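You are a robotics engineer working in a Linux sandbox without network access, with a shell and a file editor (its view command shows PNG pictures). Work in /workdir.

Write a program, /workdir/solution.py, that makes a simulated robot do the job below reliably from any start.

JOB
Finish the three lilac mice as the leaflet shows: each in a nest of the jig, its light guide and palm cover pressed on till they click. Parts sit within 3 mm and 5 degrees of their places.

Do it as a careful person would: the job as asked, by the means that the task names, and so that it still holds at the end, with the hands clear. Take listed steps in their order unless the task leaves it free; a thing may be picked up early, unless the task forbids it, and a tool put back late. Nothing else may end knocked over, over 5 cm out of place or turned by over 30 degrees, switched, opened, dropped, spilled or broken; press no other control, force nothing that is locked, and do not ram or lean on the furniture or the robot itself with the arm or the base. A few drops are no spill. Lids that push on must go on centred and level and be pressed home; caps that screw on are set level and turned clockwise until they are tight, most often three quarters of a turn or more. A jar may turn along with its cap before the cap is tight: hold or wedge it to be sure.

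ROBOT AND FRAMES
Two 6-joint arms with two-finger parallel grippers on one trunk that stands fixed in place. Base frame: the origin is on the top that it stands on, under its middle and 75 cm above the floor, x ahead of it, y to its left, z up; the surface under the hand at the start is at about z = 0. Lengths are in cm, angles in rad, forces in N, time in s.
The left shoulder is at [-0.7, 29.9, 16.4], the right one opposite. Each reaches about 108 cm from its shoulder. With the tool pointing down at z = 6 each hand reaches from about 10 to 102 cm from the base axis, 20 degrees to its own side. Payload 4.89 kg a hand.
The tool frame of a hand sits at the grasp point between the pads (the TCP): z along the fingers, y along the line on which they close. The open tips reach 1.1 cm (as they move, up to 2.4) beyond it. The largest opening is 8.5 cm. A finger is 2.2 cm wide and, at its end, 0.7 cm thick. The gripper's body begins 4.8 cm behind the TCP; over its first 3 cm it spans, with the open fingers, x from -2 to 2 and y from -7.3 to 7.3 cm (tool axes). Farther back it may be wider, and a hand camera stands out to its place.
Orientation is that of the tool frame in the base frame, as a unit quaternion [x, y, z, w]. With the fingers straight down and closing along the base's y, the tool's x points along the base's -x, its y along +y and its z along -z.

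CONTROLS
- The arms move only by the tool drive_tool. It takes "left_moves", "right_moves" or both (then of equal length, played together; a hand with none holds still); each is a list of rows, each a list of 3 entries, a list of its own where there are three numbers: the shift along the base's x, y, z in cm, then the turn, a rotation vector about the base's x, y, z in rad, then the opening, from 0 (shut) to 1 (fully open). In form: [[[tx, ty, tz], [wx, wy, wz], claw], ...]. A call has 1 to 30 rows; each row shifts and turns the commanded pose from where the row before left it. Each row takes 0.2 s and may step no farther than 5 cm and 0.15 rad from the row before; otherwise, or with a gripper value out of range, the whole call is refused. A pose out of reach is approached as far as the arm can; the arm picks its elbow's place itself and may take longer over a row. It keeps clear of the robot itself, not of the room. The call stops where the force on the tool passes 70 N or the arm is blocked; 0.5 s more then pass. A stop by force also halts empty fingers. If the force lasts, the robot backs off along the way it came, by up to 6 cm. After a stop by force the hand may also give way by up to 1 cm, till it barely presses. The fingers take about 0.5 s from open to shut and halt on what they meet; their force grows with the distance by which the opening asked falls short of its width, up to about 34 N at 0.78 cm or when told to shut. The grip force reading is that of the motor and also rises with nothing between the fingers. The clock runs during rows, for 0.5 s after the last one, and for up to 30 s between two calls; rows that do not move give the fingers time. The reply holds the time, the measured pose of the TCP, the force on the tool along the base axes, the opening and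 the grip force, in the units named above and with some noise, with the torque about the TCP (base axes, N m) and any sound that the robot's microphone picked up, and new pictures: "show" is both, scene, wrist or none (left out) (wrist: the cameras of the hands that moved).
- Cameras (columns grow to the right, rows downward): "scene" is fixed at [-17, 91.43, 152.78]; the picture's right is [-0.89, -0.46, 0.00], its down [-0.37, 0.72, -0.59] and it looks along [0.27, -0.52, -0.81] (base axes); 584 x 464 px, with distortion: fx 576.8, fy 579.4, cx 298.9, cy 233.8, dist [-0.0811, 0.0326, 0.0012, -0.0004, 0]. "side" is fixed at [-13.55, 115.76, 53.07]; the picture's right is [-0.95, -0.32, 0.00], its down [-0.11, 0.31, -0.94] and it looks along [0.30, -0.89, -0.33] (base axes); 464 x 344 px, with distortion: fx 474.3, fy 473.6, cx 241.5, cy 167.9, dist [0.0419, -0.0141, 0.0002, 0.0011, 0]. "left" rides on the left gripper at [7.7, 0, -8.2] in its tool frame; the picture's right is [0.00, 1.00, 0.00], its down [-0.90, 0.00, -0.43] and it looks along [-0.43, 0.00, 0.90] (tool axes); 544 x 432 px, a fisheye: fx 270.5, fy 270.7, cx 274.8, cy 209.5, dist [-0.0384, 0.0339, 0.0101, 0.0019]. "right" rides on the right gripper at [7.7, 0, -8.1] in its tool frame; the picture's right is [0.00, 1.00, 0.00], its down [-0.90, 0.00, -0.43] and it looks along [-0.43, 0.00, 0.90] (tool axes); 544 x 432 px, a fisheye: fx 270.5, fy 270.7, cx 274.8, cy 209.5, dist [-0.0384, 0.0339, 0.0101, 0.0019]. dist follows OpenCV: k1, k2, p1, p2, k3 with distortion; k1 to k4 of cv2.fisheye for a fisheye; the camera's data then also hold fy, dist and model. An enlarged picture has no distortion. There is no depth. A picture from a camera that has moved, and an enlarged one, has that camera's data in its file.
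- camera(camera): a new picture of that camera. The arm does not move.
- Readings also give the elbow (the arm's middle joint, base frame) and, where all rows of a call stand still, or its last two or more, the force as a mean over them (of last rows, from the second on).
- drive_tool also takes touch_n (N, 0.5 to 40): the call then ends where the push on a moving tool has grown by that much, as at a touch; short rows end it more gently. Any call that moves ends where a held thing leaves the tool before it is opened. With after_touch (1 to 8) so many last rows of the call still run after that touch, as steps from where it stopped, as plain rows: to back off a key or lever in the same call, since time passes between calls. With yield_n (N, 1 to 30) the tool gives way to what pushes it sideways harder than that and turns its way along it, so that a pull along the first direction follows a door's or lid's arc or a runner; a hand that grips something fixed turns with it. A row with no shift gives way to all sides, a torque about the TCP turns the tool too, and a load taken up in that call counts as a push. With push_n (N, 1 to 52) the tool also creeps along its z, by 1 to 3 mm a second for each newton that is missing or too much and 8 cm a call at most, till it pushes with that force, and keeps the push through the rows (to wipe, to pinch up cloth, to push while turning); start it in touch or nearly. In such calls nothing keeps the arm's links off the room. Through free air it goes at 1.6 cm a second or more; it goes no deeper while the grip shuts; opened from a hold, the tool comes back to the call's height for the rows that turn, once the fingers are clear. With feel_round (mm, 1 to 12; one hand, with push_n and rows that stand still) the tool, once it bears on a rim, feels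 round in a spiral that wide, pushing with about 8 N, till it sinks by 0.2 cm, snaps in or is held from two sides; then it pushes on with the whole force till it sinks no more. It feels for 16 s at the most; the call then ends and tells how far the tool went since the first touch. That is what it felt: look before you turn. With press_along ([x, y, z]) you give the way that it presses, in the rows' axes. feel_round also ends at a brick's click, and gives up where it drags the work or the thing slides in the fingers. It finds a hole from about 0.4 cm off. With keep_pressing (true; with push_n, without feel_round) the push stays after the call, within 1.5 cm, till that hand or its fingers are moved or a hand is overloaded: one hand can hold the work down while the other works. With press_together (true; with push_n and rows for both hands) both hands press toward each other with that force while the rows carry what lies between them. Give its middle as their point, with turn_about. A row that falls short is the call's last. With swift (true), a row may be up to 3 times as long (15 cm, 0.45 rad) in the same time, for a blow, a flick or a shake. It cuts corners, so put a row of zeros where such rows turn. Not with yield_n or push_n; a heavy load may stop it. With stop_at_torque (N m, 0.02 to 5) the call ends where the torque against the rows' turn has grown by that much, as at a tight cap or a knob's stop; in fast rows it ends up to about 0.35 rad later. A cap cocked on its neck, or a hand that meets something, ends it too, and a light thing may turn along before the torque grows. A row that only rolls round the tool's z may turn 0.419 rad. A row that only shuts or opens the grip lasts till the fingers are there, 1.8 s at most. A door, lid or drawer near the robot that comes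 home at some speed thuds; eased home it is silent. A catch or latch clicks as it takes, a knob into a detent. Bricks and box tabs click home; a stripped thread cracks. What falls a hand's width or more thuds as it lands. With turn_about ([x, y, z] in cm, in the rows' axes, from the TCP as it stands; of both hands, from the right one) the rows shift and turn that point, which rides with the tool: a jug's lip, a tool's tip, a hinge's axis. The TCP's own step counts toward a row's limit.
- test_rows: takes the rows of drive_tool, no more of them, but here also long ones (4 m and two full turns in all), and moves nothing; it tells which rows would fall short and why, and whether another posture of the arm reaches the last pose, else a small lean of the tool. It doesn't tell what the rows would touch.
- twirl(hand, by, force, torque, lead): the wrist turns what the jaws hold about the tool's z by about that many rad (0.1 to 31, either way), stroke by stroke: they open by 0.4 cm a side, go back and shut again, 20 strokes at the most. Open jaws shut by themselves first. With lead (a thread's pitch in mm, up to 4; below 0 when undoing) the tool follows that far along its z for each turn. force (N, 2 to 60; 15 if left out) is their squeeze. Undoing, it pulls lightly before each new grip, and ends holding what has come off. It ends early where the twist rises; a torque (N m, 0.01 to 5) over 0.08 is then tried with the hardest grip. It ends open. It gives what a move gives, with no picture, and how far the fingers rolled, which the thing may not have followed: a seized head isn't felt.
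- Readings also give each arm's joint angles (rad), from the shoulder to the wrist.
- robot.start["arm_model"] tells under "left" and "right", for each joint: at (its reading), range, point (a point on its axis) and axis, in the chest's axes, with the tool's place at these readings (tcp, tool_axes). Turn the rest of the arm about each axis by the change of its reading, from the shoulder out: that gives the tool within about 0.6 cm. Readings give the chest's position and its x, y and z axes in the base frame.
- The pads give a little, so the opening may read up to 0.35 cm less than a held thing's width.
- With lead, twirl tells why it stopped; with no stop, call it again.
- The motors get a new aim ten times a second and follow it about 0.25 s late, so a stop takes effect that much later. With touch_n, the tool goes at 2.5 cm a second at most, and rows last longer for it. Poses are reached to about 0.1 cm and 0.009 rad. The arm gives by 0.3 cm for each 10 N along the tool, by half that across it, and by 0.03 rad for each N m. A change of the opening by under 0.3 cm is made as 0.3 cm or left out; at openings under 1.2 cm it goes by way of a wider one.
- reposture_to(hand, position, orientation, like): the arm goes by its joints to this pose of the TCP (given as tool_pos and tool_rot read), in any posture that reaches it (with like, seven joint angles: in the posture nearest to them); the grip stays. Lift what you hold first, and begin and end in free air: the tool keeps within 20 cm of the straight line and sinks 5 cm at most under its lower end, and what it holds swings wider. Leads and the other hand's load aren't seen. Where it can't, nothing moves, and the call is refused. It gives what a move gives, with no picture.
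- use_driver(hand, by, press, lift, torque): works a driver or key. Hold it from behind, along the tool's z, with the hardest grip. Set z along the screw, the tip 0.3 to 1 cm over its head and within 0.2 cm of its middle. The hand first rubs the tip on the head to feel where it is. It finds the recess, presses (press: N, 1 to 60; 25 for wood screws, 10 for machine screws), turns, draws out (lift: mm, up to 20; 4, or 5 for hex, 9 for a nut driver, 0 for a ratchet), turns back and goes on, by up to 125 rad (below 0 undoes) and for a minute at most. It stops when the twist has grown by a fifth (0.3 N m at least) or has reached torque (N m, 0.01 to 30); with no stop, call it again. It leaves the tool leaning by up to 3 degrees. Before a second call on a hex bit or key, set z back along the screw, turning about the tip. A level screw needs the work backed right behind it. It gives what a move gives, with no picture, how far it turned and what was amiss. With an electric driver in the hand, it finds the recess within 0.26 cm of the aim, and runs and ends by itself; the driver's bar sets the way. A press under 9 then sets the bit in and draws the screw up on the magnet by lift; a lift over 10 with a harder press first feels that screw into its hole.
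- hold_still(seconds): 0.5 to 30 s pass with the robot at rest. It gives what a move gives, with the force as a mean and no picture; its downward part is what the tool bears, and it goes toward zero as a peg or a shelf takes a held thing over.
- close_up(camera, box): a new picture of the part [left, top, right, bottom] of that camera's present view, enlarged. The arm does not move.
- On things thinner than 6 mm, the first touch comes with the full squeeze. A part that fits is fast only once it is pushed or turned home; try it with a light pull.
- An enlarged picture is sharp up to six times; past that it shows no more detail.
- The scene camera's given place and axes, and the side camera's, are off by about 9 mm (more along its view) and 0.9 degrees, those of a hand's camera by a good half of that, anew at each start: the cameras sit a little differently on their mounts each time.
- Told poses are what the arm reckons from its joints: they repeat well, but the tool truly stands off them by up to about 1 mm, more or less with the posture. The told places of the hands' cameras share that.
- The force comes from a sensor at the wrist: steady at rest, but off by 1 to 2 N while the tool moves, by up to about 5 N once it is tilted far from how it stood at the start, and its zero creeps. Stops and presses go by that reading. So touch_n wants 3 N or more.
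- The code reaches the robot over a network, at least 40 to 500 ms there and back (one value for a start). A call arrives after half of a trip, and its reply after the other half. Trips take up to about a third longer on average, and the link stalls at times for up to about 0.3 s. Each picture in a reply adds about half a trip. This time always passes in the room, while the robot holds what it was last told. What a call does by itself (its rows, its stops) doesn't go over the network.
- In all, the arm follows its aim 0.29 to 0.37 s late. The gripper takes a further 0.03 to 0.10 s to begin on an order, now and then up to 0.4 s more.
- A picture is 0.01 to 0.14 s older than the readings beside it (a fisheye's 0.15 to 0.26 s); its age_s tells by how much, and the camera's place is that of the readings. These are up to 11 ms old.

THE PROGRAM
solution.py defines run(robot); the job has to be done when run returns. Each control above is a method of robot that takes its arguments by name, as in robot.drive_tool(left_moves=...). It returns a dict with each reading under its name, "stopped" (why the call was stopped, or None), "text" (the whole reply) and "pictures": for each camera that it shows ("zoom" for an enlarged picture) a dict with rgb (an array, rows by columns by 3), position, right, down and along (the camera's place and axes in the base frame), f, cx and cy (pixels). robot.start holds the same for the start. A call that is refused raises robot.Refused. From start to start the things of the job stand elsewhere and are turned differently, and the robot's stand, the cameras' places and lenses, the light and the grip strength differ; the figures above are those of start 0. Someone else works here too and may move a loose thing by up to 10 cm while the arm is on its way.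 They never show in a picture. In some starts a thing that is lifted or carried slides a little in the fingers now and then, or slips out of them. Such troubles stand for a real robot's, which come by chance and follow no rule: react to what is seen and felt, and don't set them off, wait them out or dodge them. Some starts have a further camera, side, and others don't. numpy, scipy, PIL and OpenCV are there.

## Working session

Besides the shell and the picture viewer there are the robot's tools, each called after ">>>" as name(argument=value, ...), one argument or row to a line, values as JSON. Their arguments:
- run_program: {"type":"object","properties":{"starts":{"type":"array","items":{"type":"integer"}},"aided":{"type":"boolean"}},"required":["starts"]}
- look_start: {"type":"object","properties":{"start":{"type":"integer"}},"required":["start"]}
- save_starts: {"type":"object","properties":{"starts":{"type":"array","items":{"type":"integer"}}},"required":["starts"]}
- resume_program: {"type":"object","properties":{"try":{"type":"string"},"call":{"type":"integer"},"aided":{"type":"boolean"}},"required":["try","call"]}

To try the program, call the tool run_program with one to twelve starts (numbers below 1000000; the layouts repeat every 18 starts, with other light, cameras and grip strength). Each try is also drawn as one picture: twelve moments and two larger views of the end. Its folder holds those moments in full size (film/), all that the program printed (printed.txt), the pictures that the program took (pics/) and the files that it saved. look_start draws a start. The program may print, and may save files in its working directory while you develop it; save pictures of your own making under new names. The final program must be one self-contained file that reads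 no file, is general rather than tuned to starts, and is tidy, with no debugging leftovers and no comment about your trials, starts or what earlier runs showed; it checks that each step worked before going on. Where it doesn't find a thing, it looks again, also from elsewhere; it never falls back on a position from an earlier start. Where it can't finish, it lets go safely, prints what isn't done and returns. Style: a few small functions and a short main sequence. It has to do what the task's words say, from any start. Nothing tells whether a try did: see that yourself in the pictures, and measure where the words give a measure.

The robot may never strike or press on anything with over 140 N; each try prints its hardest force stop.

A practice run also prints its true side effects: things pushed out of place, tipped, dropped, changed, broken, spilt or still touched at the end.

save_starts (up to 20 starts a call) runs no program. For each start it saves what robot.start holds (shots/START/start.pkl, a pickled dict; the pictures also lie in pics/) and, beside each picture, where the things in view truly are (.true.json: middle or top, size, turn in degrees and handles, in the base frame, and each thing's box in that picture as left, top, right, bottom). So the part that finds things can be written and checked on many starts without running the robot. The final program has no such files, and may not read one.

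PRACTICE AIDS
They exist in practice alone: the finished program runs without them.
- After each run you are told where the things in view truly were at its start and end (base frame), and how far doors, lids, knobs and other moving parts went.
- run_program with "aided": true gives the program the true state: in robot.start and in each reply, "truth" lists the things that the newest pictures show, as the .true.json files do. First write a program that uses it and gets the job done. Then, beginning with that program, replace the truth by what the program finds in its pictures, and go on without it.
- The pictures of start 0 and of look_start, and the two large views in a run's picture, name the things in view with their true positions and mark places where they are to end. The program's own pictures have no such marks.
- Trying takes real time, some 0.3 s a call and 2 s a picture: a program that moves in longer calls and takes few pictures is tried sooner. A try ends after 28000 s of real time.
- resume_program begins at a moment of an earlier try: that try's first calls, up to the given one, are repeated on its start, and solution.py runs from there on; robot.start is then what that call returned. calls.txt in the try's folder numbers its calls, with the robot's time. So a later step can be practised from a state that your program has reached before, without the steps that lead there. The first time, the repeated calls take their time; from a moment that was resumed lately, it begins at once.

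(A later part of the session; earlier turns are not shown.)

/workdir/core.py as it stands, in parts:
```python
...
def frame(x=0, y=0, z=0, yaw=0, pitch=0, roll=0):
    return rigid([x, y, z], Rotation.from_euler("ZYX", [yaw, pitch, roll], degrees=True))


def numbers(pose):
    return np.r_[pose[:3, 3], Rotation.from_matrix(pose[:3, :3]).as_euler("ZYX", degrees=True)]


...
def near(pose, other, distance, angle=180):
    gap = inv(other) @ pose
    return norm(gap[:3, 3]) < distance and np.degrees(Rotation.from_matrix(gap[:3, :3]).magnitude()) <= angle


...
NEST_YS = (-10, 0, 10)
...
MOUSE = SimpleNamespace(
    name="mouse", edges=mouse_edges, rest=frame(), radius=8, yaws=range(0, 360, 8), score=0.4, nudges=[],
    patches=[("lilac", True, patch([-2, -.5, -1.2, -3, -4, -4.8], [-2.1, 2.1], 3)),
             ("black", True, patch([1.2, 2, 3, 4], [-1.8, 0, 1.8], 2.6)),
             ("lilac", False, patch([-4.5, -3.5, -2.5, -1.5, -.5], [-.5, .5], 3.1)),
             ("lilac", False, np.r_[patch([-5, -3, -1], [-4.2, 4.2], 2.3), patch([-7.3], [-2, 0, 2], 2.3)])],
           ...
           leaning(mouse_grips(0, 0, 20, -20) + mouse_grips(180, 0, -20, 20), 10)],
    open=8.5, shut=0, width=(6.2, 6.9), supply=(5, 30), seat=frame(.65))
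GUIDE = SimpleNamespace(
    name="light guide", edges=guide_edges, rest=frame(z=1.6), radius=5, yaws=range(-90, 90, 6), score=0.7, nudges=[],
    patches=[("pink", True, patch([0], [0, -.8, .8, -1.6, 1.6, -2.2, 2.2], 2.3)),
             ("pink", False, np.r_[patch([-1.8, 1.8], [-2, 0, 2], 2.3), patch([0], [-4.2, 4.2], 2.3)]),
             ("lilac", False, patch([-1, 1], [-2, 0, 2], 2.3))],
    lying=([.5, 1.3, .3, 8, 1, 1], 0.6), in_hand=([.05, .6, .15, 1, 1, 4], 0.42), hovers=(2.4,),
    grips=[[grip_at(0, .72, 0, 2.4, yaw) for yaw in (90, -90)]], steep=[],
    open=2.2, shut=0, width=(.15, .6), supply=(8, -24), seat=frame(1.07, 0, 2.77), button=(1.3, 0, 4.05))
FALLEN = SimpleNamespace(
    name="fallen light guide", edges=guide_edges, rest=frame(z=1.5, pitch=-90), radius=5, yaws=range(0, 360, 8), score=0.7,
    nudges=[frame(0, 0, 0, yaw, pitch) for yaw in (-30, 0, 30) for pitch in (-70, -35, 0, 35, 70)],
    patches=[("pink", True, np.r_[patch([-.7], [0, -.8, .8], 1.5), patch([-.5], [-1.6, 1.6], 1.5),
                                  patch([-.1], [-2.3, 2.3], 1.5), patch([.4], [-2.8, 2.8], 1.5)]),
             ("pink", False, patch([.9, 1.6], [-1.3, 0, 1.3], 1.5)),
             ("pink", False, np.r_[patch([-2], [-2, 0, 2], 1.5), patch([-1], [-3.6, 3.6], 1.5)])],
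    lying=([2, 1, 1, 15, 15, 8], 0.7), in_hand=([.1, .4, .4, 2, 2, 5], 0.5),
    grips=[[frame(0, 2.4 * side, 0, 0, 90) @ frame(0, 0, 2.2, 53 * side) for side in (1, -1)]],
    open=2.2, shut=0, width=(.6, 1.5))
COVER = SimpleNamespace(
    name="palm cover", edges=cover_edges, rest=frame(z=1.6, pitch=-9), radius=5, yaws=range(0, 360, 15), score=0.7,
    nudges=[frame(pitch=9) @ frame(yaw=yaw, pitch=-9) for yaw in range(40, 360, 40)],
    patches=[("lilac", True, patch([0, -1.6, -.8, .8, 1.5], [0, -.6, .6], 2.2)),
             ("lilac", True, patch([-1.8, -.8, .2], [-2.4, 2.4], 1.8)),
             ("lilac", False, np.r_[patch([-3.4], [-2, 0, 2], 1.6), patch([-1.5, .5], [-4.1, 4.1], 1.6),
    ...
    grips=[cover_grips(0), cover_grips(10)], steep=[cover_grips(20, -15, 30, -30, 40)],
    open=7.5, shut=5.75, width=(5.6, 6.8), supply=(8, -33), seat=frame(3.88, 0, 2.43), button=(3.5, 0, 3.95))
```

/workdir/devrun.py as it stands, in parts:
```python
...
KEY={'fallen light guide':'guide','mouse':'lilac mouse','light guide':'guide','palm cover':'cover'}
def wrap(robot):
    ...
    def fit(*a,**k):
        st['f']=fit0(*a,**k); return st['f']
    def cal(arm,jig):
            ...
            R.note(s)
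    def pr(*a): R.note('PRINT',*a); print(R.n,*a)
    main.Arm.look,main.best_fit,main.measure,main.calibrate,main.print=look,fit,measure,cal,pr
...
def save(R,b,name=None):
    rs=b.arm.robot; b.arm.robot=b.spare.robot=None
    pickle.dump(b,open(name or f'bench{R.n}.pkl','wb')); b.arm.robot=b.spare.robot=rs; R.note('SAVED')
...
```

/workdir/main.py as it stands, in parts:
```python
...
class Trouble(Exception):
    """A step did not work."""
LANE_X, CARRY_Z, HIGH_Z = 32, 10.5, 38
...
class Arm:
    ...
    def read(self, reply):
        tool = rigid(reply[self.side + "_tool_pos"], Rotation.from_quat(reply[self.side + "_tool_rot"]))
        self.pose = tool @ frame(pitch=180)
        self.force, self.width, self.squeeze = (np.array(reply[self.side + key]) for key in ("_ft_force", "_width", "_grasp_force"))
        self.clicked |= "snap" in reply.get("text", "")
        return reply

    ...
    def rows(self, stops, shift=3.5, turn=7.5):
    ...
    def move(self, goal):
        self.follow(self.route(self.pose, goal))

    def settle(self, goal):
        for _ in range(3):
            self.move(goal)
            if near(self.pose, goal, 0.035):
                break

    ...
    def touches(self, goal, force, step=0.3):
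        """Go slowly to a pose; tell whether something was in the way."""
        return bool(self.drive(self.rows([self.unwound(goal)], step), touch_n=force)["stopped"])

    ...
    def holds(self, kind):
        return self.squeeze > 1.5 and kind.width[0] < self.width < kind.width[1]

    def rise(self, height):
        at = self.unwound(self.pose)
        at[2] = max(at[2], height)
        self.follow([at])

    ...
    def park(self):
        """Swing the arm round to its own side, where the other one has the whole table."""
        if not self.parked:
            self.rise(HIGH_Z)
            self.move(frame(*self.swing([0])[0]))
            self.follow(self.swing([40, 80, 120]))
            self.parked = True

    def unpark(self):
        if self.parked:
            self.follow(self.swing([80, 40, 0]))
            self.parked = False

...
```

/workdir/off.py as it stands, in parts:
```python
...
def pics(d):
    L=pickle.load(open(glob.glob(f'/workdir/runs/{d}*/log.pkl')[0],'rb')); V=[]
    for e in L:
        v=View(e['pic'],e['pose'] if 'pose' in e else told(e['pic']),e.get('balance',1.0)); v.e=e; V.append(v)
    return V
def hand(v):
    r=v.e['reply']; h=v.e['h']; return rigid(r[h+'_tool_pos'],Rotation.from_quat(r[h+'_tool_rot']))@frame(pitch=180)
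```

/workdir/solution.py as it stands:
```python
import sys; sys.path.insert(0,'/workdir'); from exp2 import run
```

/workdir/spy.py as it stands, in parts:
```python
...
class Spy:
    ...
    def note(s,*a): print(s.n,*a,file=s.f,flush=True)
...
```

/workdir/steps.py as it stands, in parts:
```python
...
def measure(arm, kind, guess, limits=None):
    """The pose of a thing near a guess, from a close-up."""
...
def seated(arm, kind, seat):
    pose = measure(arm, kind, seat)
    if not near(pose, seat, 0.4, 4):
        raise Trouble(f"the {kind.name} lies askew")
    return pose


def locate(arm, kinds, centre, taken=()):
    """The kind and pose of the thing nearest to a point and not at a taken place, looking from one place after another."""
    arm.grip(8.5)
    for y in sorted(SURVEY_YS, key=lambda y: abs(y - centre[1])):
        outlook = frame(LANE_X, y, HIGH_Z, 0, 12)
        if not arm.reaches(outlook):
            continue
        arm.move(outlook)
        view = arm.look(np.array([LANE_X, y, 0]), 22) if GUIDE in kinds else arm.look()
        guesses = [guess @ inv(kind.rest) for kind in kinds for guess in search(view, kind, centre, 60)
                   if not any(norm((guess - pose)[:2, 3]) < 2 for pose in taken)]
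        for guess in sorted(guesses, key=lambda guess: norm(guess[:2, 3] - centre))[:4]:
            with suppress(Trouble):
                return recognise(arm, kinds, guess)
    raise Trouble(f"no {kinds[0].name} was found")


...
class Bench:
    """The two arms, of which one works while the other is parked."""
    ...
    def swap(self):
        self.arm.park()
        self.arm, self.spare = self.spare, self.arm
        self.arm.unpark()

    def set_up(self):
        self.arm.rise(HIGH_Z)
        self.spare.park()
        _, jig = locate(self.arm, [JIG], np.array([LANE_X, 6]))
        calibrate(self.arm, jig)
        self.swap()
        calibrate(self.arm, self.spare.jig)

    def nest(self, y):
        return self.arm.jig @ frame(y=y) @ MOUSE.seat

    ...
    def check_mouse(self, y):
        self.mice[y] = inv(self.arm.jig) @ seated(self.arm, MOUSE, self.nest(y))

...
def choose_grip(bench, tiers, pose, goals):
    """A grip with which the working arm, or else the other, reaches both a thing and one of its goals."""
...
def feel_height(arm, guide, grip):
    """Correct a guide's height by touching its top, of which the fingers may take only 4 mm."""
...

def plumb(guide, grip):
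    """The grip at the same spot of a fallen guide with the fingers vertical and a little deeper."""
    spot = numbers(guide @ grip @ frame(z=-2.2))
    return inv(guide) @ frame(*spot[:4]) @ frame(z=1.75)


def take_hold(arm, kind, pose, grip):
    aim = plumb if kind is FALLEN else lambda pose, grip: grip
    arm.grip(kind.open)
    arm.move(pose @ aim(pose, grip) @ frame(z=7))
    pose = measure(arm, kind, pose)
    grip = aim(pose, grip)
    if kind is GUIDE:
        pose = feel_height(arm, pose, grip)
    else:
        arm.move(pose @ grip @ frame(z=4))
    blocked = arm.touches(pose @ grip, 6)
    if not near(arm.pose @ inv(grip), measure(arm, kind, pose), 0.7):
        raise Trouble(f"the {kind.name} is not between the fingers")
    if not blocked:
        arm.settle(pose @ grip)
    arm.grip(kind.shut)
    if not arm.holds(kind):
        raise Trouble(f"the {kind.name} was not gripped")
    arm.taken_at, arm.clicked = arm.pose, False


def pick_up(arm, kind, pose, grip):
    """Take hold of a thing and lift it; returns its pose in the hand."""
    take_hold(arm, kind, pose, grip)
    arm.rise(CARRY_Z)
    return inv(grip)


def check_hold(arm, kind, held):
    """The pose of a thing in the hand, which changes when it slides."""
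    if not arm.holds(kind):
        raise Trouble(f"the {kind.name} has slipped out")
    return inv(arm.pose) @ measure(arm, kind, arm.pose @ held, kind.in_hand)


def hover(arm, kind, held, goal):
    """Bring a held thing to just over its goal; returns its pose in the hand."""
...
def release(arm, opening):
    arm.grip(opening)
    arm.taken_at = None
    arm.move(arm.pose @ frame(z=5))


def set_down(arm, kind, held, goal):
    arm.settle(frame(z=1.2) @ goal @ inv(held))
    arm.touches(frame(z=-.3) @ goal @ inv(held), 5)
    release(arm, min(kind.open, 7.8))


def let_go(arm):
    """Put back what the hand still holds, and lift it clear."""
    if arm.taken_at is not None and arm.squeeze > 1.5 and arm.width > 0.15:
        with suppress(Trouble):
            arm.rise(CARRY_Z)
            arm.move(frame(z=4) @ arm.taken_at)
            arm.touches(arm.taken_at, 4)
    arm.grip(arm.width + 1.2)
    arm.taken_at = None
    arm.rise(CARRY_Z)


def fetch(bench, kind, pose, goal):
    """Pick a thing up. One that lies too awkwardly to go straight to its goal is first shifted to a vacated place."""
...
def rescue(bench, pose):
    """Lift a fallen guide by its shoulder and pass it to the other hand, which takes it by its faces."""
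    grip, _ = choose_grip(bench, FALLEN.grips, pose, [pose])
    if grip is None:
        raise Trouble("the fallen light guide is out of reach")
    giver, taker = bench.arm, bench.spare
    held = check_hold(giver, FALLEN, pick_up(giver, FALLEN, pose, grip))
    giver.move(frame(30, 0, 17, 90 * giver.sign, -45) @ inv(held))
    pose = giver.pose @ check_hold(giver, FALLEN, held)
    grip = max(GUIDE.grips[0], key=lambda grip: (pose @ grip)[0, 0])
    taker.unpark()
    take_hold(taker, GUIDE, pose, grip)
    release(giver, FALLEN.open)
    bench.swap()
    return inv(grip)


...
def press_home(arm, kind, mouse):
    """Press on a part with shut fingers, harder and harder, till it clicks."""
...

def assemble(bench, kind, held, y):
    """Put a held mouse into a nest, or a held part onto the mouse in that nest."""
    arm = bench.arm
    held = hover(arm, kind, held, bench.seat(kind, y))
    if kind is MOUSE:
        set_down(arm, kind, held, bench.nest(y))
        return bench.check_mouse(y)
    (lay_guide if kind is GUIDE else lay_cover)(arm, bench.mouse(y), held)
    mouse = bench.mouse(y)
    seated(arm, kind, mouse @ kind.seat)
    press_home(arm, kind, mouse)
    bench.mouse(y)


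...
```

```bash
cd /workdir && python3 - <<'E'
s=open('steps.py').read()
def rep(a,b,cnt=1):
    global s
    assert s.count(a)>=1,a
    s=s.replace(a,b)
rep("[:2, 3]) < 2 for pose in taken)","[:2, 3]) < 2.5 for pose in taken)")
rep('''def plumb(guide, grip):
    """The grip at the same spot of a fallen guide with the fingers vertical and a little deeper."""
    spot = numbers(guide @ grip @ frame(z=-2.2))
    return inv(guide) @ frame(*spot[:4]) @ frame(z=1.75)


def take_hold(arm, kind, pose, grip):
    aim = plumb if kind is FALLEN else lambda pose, grip: grip
    arm.grip(kind.open)
    arm.move(pose @ aim(pose, grip) @ frame(z=7))
    pose = measure(arm, kind, pose)
    grip = aim(pose, grip)
    if kind is GUIDE:
        pose = feel_height(arm, pose, grip)
    else:
        arm.move(pose @ grip @ frame(z=4))
    blocked = arm.touches(pose @ grip, 6)
    if not near(arm.pose @ inv(grip), measure(arm, kind, pose), 0.7):
        raise Trouble(f"the {kind.name} is not between the fingers")
    if not blocked:
        arm.settle(pose @ grip)
    arm.grip(kind.shut)
    if not arm.holds(kind):
        raise Trouble(f"the {kind.name} was not gripped")
    arm.taken_at, arm.clicked = arm.pose, False


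def pick_up(arm, kind, pose, grip):
    """Take hold of a thing and lift it; returns its pose in the hand."""
    take_hold(arm, kind, pose, grip)
    arm.rise(CARRY_Z)
    return inv(grip)
''','''def plumb(guide, grip):
    """The grip at the same spot of a fallen guide, with the fingers vertical."""
    spot = numbers(guide @ grip @ frame(z=-1.75))
    return inv(guide) @ frame(*spot[:4]) @ frame(z=1.75)


def take_hold(arm, kind, pose, grip, limits=None):
    """Look at a thing from close by and grip it; returns its pose in the hand."""
    arm.grip(kind.open)
    arm.move(pose @ grip @ frame(z=7))
    pose = measure(arm, kind, pose, limits)
    grip = plumb(pose, grip) if kind is FALLEN else grip
    if kind is GUIDE:
        pose = feel_height(arm, pose, grip)
    else:
        arm.move(pose @ grip @ frame(z=4))
    blocked = arm.touches(pose @ grip, 6)
    held = inv(arm.pose) @ measure(arm, kind, pose, limits)
    if not near(held, inv(grip), 0.7 + 0.3 * (kind is FALLEN)):
        raise Trouble(f"the {kind.name} is not between the fingers")
    if not blocked:
        arm.settle(pose @ grip)
    arm.grip(kind.shut)
    if not arm.holds(kind):
        raise Trouble(f"the {kind.name} was not gripped")
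    arm.put_back_at, arm.clicked = arm.pose, False
    return held if kind is FALLEN else inv(grip)


def pick_up(arm, kind, pose, grip):
    held = take_hold(arm, kind, pose, grip)
    arm.rise(CARRY_Z)
    return held
''')
s=s.replace("taken_at","put_back_at")
rep('''    """Put back what the hand still holds, and lift it clear."""
    if arm.put_back_at is not None and arm.squeeze > 1.5 and arm.width > 0.15:
        with suppress(Trouble):
            arm.rise(CARRY_Z)
            arm.move(frame(z=4) @ arm.put_back_at)
            arm.touches(arm.put_back_at, 4)
    arm.grip(arm.width + 1.2)
    arm.put_back_at = None
    arm.rise(CARRY_Z)
''','''    """Put back what the hand still holds, and draw it clear."""
    if arm.put_back_at is not None and arm.squeeze > 1.5 and arm.width > 0.15:
        with suppress(Trouble):
            arm.rise(CARRY_Z)
            arm.move(frame(z=5) @ arm.put_back_at)
            arm.touches(arm.put_back_at, 4)
    with suppress(Trouble):
        release(arm, arm.width + 1.2)
    arm.rise(CARRY_Z)
''')
rep('''    grip, _ = choose_grip(bench, FALLEN.grips, pose, [pose])
    if grip is None:
        raise Trouble("the fallen light guide is out of reach")
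    giver, taker = bench.arm, bench.spare
    held = check_hold(giver, FALLEN, pick_up(giver, FALLEN, pose, grip))
    giver.move(frame(30, 0, 17, 90 * giver.sign, -45) @ inv(held))
    pose = giver.pose @ check_hold(giver, FALLEN, held)
    grip = max(GUIDE.grips[0], key=lambda grip: (pose @ grip)[0, 0])
    taker.unpark()
    take_hold(taker, GUIDE, pose, grip)
    release(giver, FALLEN.open)
    bench.swap()
    return inv(grip)
''','''    pose = pose if pose[2, 0] > 0 else pose @ frame(yaw=180)
    grips = sorted((plumb(pose, grip) for grip in FALLEN.grips), key=lambda grip: -(pose @ grip)[2, 3])
    grip, _ = choose_grip(bench, [grips], pose, [pose])
    if grip is None:
        raise Trouble("the fallen light guide is out of reach")
    giver, taker = bench.arm, bench.spare
    held = pick_up(giver, FALLEN, pose, grip)
    giver.put_back_at = bench.clearing(giver)
    held = check_hold(giver, FALLEN, held)
    if held[2, 0] < 0.9:
        raise Trouble("the light guide has to be laid flat first")
    giver.move(frame(30, 0, 17, 90 * giver.sign, -45) @ inv(held))
    pose = giver.pose @ check_hold(giver, FALLEN, held)
    taker.unpark()
    held = take_hold(taker, GUIDE, pose, max(GUIDE.grips[0], key=lambda grip: (pose @ grip)[0, 0]), HANDED)
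    taker.put_back_at = bench.clearing(taker)
    release(giver, FALLEN.open)
    bench.swap()
    return held
''')
rep('''    def nest(self, y):''','''    def clear_up(self):
        if not self.spare.parked:
            let_go(self.spare)
            self.spare.park()
        let_go(self.arm)

    def clearing(self, arm):
        """A pose of the hand on the bare table in front of the jig."""
        return frame(arm.jig[0, 3] - 19, 0, 2.2, -90 * arm.sign)

    def nest(self, y):''')
i=s.index("def assemble(");
s=s[:i]+'''def lay(bench, kind, held, y):
    """Put a held mouse into a nest, or a held part onto the mouse in that nest."""
    held = hover(bench.arm, kind, held, bench.seat(kind, y))
    if kind is MOUSE:
        set_down(bench.arm, kind, held, bench.nest(y))
    else:
        (lay_guide if kind is GUIDE else lay_cover)(bench.arm, bench.mouse(y), held)


def secure(bench, kind, y):
    if kind is MOUSE:
        return bench.check_mouse(y)
    mouse = bench.mouse(y)
    seated(bench.arm, kind, mouse @ kind.seat)
    press_home(bench.arm, kind, mouse)
    bench.mouse(y)


def find(bench, kind, y, mishap):
    """The next thing of a kind. After a mishap, look for it at its seat and then round the place of the mishap."""
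    arm, seat = bench.arm, bench.seat(kind, y)
    if mishap is None:
        return locate(arm, [kind], arm.jig[:2, 3] + kind.supply, [bench.seat(kind, other) for other in NEST_YS])
    if norm(mishap - seat[:2, 3]) < 8:
        with suppress(Trouble):
            arm.grip(8.5)
            arm.move(seat @ kind.grips[0][0] @ frame(z=7))
            return kind, measure(arm, kind, seat)
    return locate(arm, [kind] + [FALLEN] * (kind is GUIDE), mishap, [bench.seat(kind, other) for other in NEST_YS if other < y])


def install(bench, kind, y):
    mishap = None
    for _ in range(8):
        try:
            found, pose = find(bench, kind, y, mishap)
            if found is FALLEN:
                lay(bench, kind, rescue(bench, pose), y)
            elif not (kind is GUIDE and near(pose, bench.seat(kind, y), 0.5, 10)):
                lay(bench, kind, fetch(bench, kind, pose, bench.seat(kind, y)), y)
            return secure(bench, kind, y)
        except Trouble as trouble:
            print(f"Trying again: {trouble}.")
            bench.clear_up()
            mishap = bench.arm.pose[:2, 3]
    raise Trouble(f"the {kind.name} could not be fitted")


def run(robot):
    bench, to_do = Bench(robot), [(kind, y) for kind in (MOUSE, GUIDE, COVER) for y in NEST_YS]
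    try:
        bench.set_up()
        while to_do:
            install(bench, *to_do[0])
            to_do.pop(0)
    except (Trouble, robot.Refused) as trouble:
        print(f"Stopped: {trouble}. Not done:", ", ".join(f"{kind.name} {NEST_YS.index(y) + 1}" for kind, y in to_do))
    with suppress(Trouble, robot.Refused):
        bench.clear_up()
        bench.arm.rise(HIGH_Z)
'''
open('steps.py','w').write(s)
s=open('arm.py').read(); s=s.replace("taken_at","put_back_at"); open('arm.py','w').write(s)
s=open('core.py').read()
rep('''    lying=([2, 1, 1, 15, 15, 8], 0.7), in_hand=([.1, .4, .4, 2, 2, 5], 0.5),
    grips=[[frame(0, 2.4 * side, 0, 0, 90) @ frame(0, 0, 2.2, 53 * side) for side in (1, -1)]],
    open=2.2, shut=0, width=(.6, 1.5))
''','''    lying=([2, 1, 1, 15, 15, 8], 0.65), in_hand=([.3, .4, .4, 6, 6, 5], 0.55),
    grips=[frame(0, 2.4 * side, 0, 0, 90) @ frame(0, 0, 1.75, 53 * side) for side in (1, -1)],
    open=2.2, shut=0, width=(.15, 1.5))
HANDED = [.5, .5, .3, 3, 2, 3], 0.45
''')
open('core.py','w').write(s)
E
cat core.py arm.py steps.py > main.py; python3 -c "import main"; grep -n "def seated" -A8 steps.py
```

```text
32:def seated(arm, kind, seat):
33-    pose = measure(arm, kind, seat)
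34-    if not near(pose, seat, 0.4, 4):
35-        raise Trouble(f"the {kind.name} lies askew")
36-    return pose
37-
38-
39-def locate(arm, kinds, centre, taken=()):
40-    """The kind and pose of the thing nearest to a point and not at a taken place, looking from one place after another."""
```

```bash
cd /workdir && python3 - <<'E'
s=open('steps.py').read()
def rep(a,b,cnt=1):
    global s
    assert s.count(a)>=1,a
    s=s.replace(a,b)
rep("if not near(pose, seat, 0.4, 4):","if not near(pose, seat, *kind.play):")
rep("near(pose, bench.seat(kind, y), 0.5, 10)):","near(pose, bench.seat(kind, y), *kind.play)):")
open('steps.py','w').write(s)
s=open('core.py').read()
rep("supply=(5, 30), seat=frame(.65))","supply=(5, 30), seat=frame(.65), play=(.4, 4))")
rep("seat=frame(1.07, 0, 2.77), button","seat=frame(1.07, 0, 2.77), play=(.5, 10), button")
rep("seat=frame(3.88, 0, 2.43), button","seat=frame(3.88, 0, 2.43), play=(.4, 4), button")
open('core.py','w').write(s)
s=open('devrun.py').read()
rep('''    def pr(*a)''','''    rec0=main.recognise
    def recognise(arm,kinds,spot):
        p=None; st['all']=[]
        try:
            p=rec0(arm,kinds,spot); return p
        finally:
            k,b=max(zip(kinds,st['all']),key=lambda kb:kb[1].match) if p is None else (p[0],st['all'][kinds.index(p[0])] if len(kinds)<2 else st['all'][int(p[0] is not kinds[0])])
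            R.pics[-1].update(kind=k.name,guess=spot,fit=b.pose,match=b.match,tag='recognise')
            T=[t for t in (R.truth or []) if KEY.get(k.name,'?') in t['name'] and 'size' in t]; c=b.pose[:3,3]
            t=min(T,key=lambda t:np.linalg.norm(c-t['centre'])) if T else None
            R.note(f"R {arm.side[0]} {k.name[:6]} #{len(R.pics)-1} m={np.array([x.match for x in st['all']])} {'' if p is not None else 'NONE'} at {main.numbers(b.pose)}",*((t['centre'],t['tilt']) if t else ()))
    main.recognise=recognise
    def pr(*a)''')
rep("st['f']=fit0(*a,**k); return st['f']","st['f']=fit0(*a,**k); st.setdefault('all',[]).append(st['f']); return st['f']")
open('devrun.py','w').write(s)
E
cat core.py arm.py steps.py > main.py
cat > inject.py <<'E'
"""dev: whole job with drops put in at random rows of the carries"""
import devrun, main as M, numpy as np
P={'mouse':.25,'light guide':.6,'palm cover':.5,'fallen light guide':0}
def f(R,P=P):
    rng=np.random.default_rng(int(abs(R.start['left_tool_pos'][0]*1000+R.start['right_tool_pos'][1]*77)))
    st=dict(left=None,n=0,arm=None); hold0,drive0=M.take_hold,M.Arm.drive
    def hold(arm,kind,*a,**k):
        st['left']=None; r=hold0(arm,kind,*a,**k)
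        if st['n']<1 and rng.random()<P[kind.name]: st.update(left=int(rng.integers(2,24 if kind is not M.MOUSE else 32)),arm=arm,kind=kind)
        return r
    def drive(arm,rows,**o):
        if st['left'] is not None and arm is st['arm']:
            if arm.put_back_at is None or len(rows)==1 and arm.pose[2,3]<8.5: st['left']=None
            elif st['left']>=len(rows): st['left']-=len(rows)
            else:
                k=st['left']; st['left']=None; st['n']+=1; c=min(1,(float(arm.width)+1.2)/8.5)
                rr=rows[max(0,k-27):k]+[[a,b,c] for a,b,_ in rows[k:k+2]]
                if k>27: drive0(arm,rows[:k-27])
                arm.read(arm.robot.drive_tool(**{arm.side+'_moves':rr+[[M.STILL,M.STILL,c]]}))
                reply=dict(drive0(arm,[])); reply['stopped']='INJECTED '+st['kind'].name
                return reply
        return drive0(arm,rows,**o)
    M.take_hold,M.Arm.drive=hold,drive
    b=M.Bench(R); b.set_up(); fails=0
    for kind in (M.MOUSE,M.GUIDE,M.COVER):
        for y in M.NEST_YS:
            st['n']=0; devrun.save(R,b); R.note('ITEM',kind.name,y)
            try: M.install(b,kind,y)
            except M.Trouble as t:
                M.print('FAILED',kind.name,y); fails+=1
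                if kind is M.MOUSE or fails>1: return
    b.clear_up(); b.arm.rise(38)
def run(robot):
    pr=None
    devrun.run(robot,f)
E
python3 - <<'E'
s=open('/workdir/devrun.py').read()
s=s.replace("R.note('PRINT',*a); print(R.n,*a)","R.note('PRINT',*a); print(R.n,' '.join(map(str,a)).replace('Trying again: ','').replace('the ','').replace('light ','').replace(' where it was expected',' there').replace('arm did not arrive','')[:52])")
open('/workdir/devrun.py','w').write(s)
E
echo "import sys; sys.path.insert(0,'/workdir'); from inject import run" > solution.py; python3 -c "import inject"
```

```text
(no output)
```

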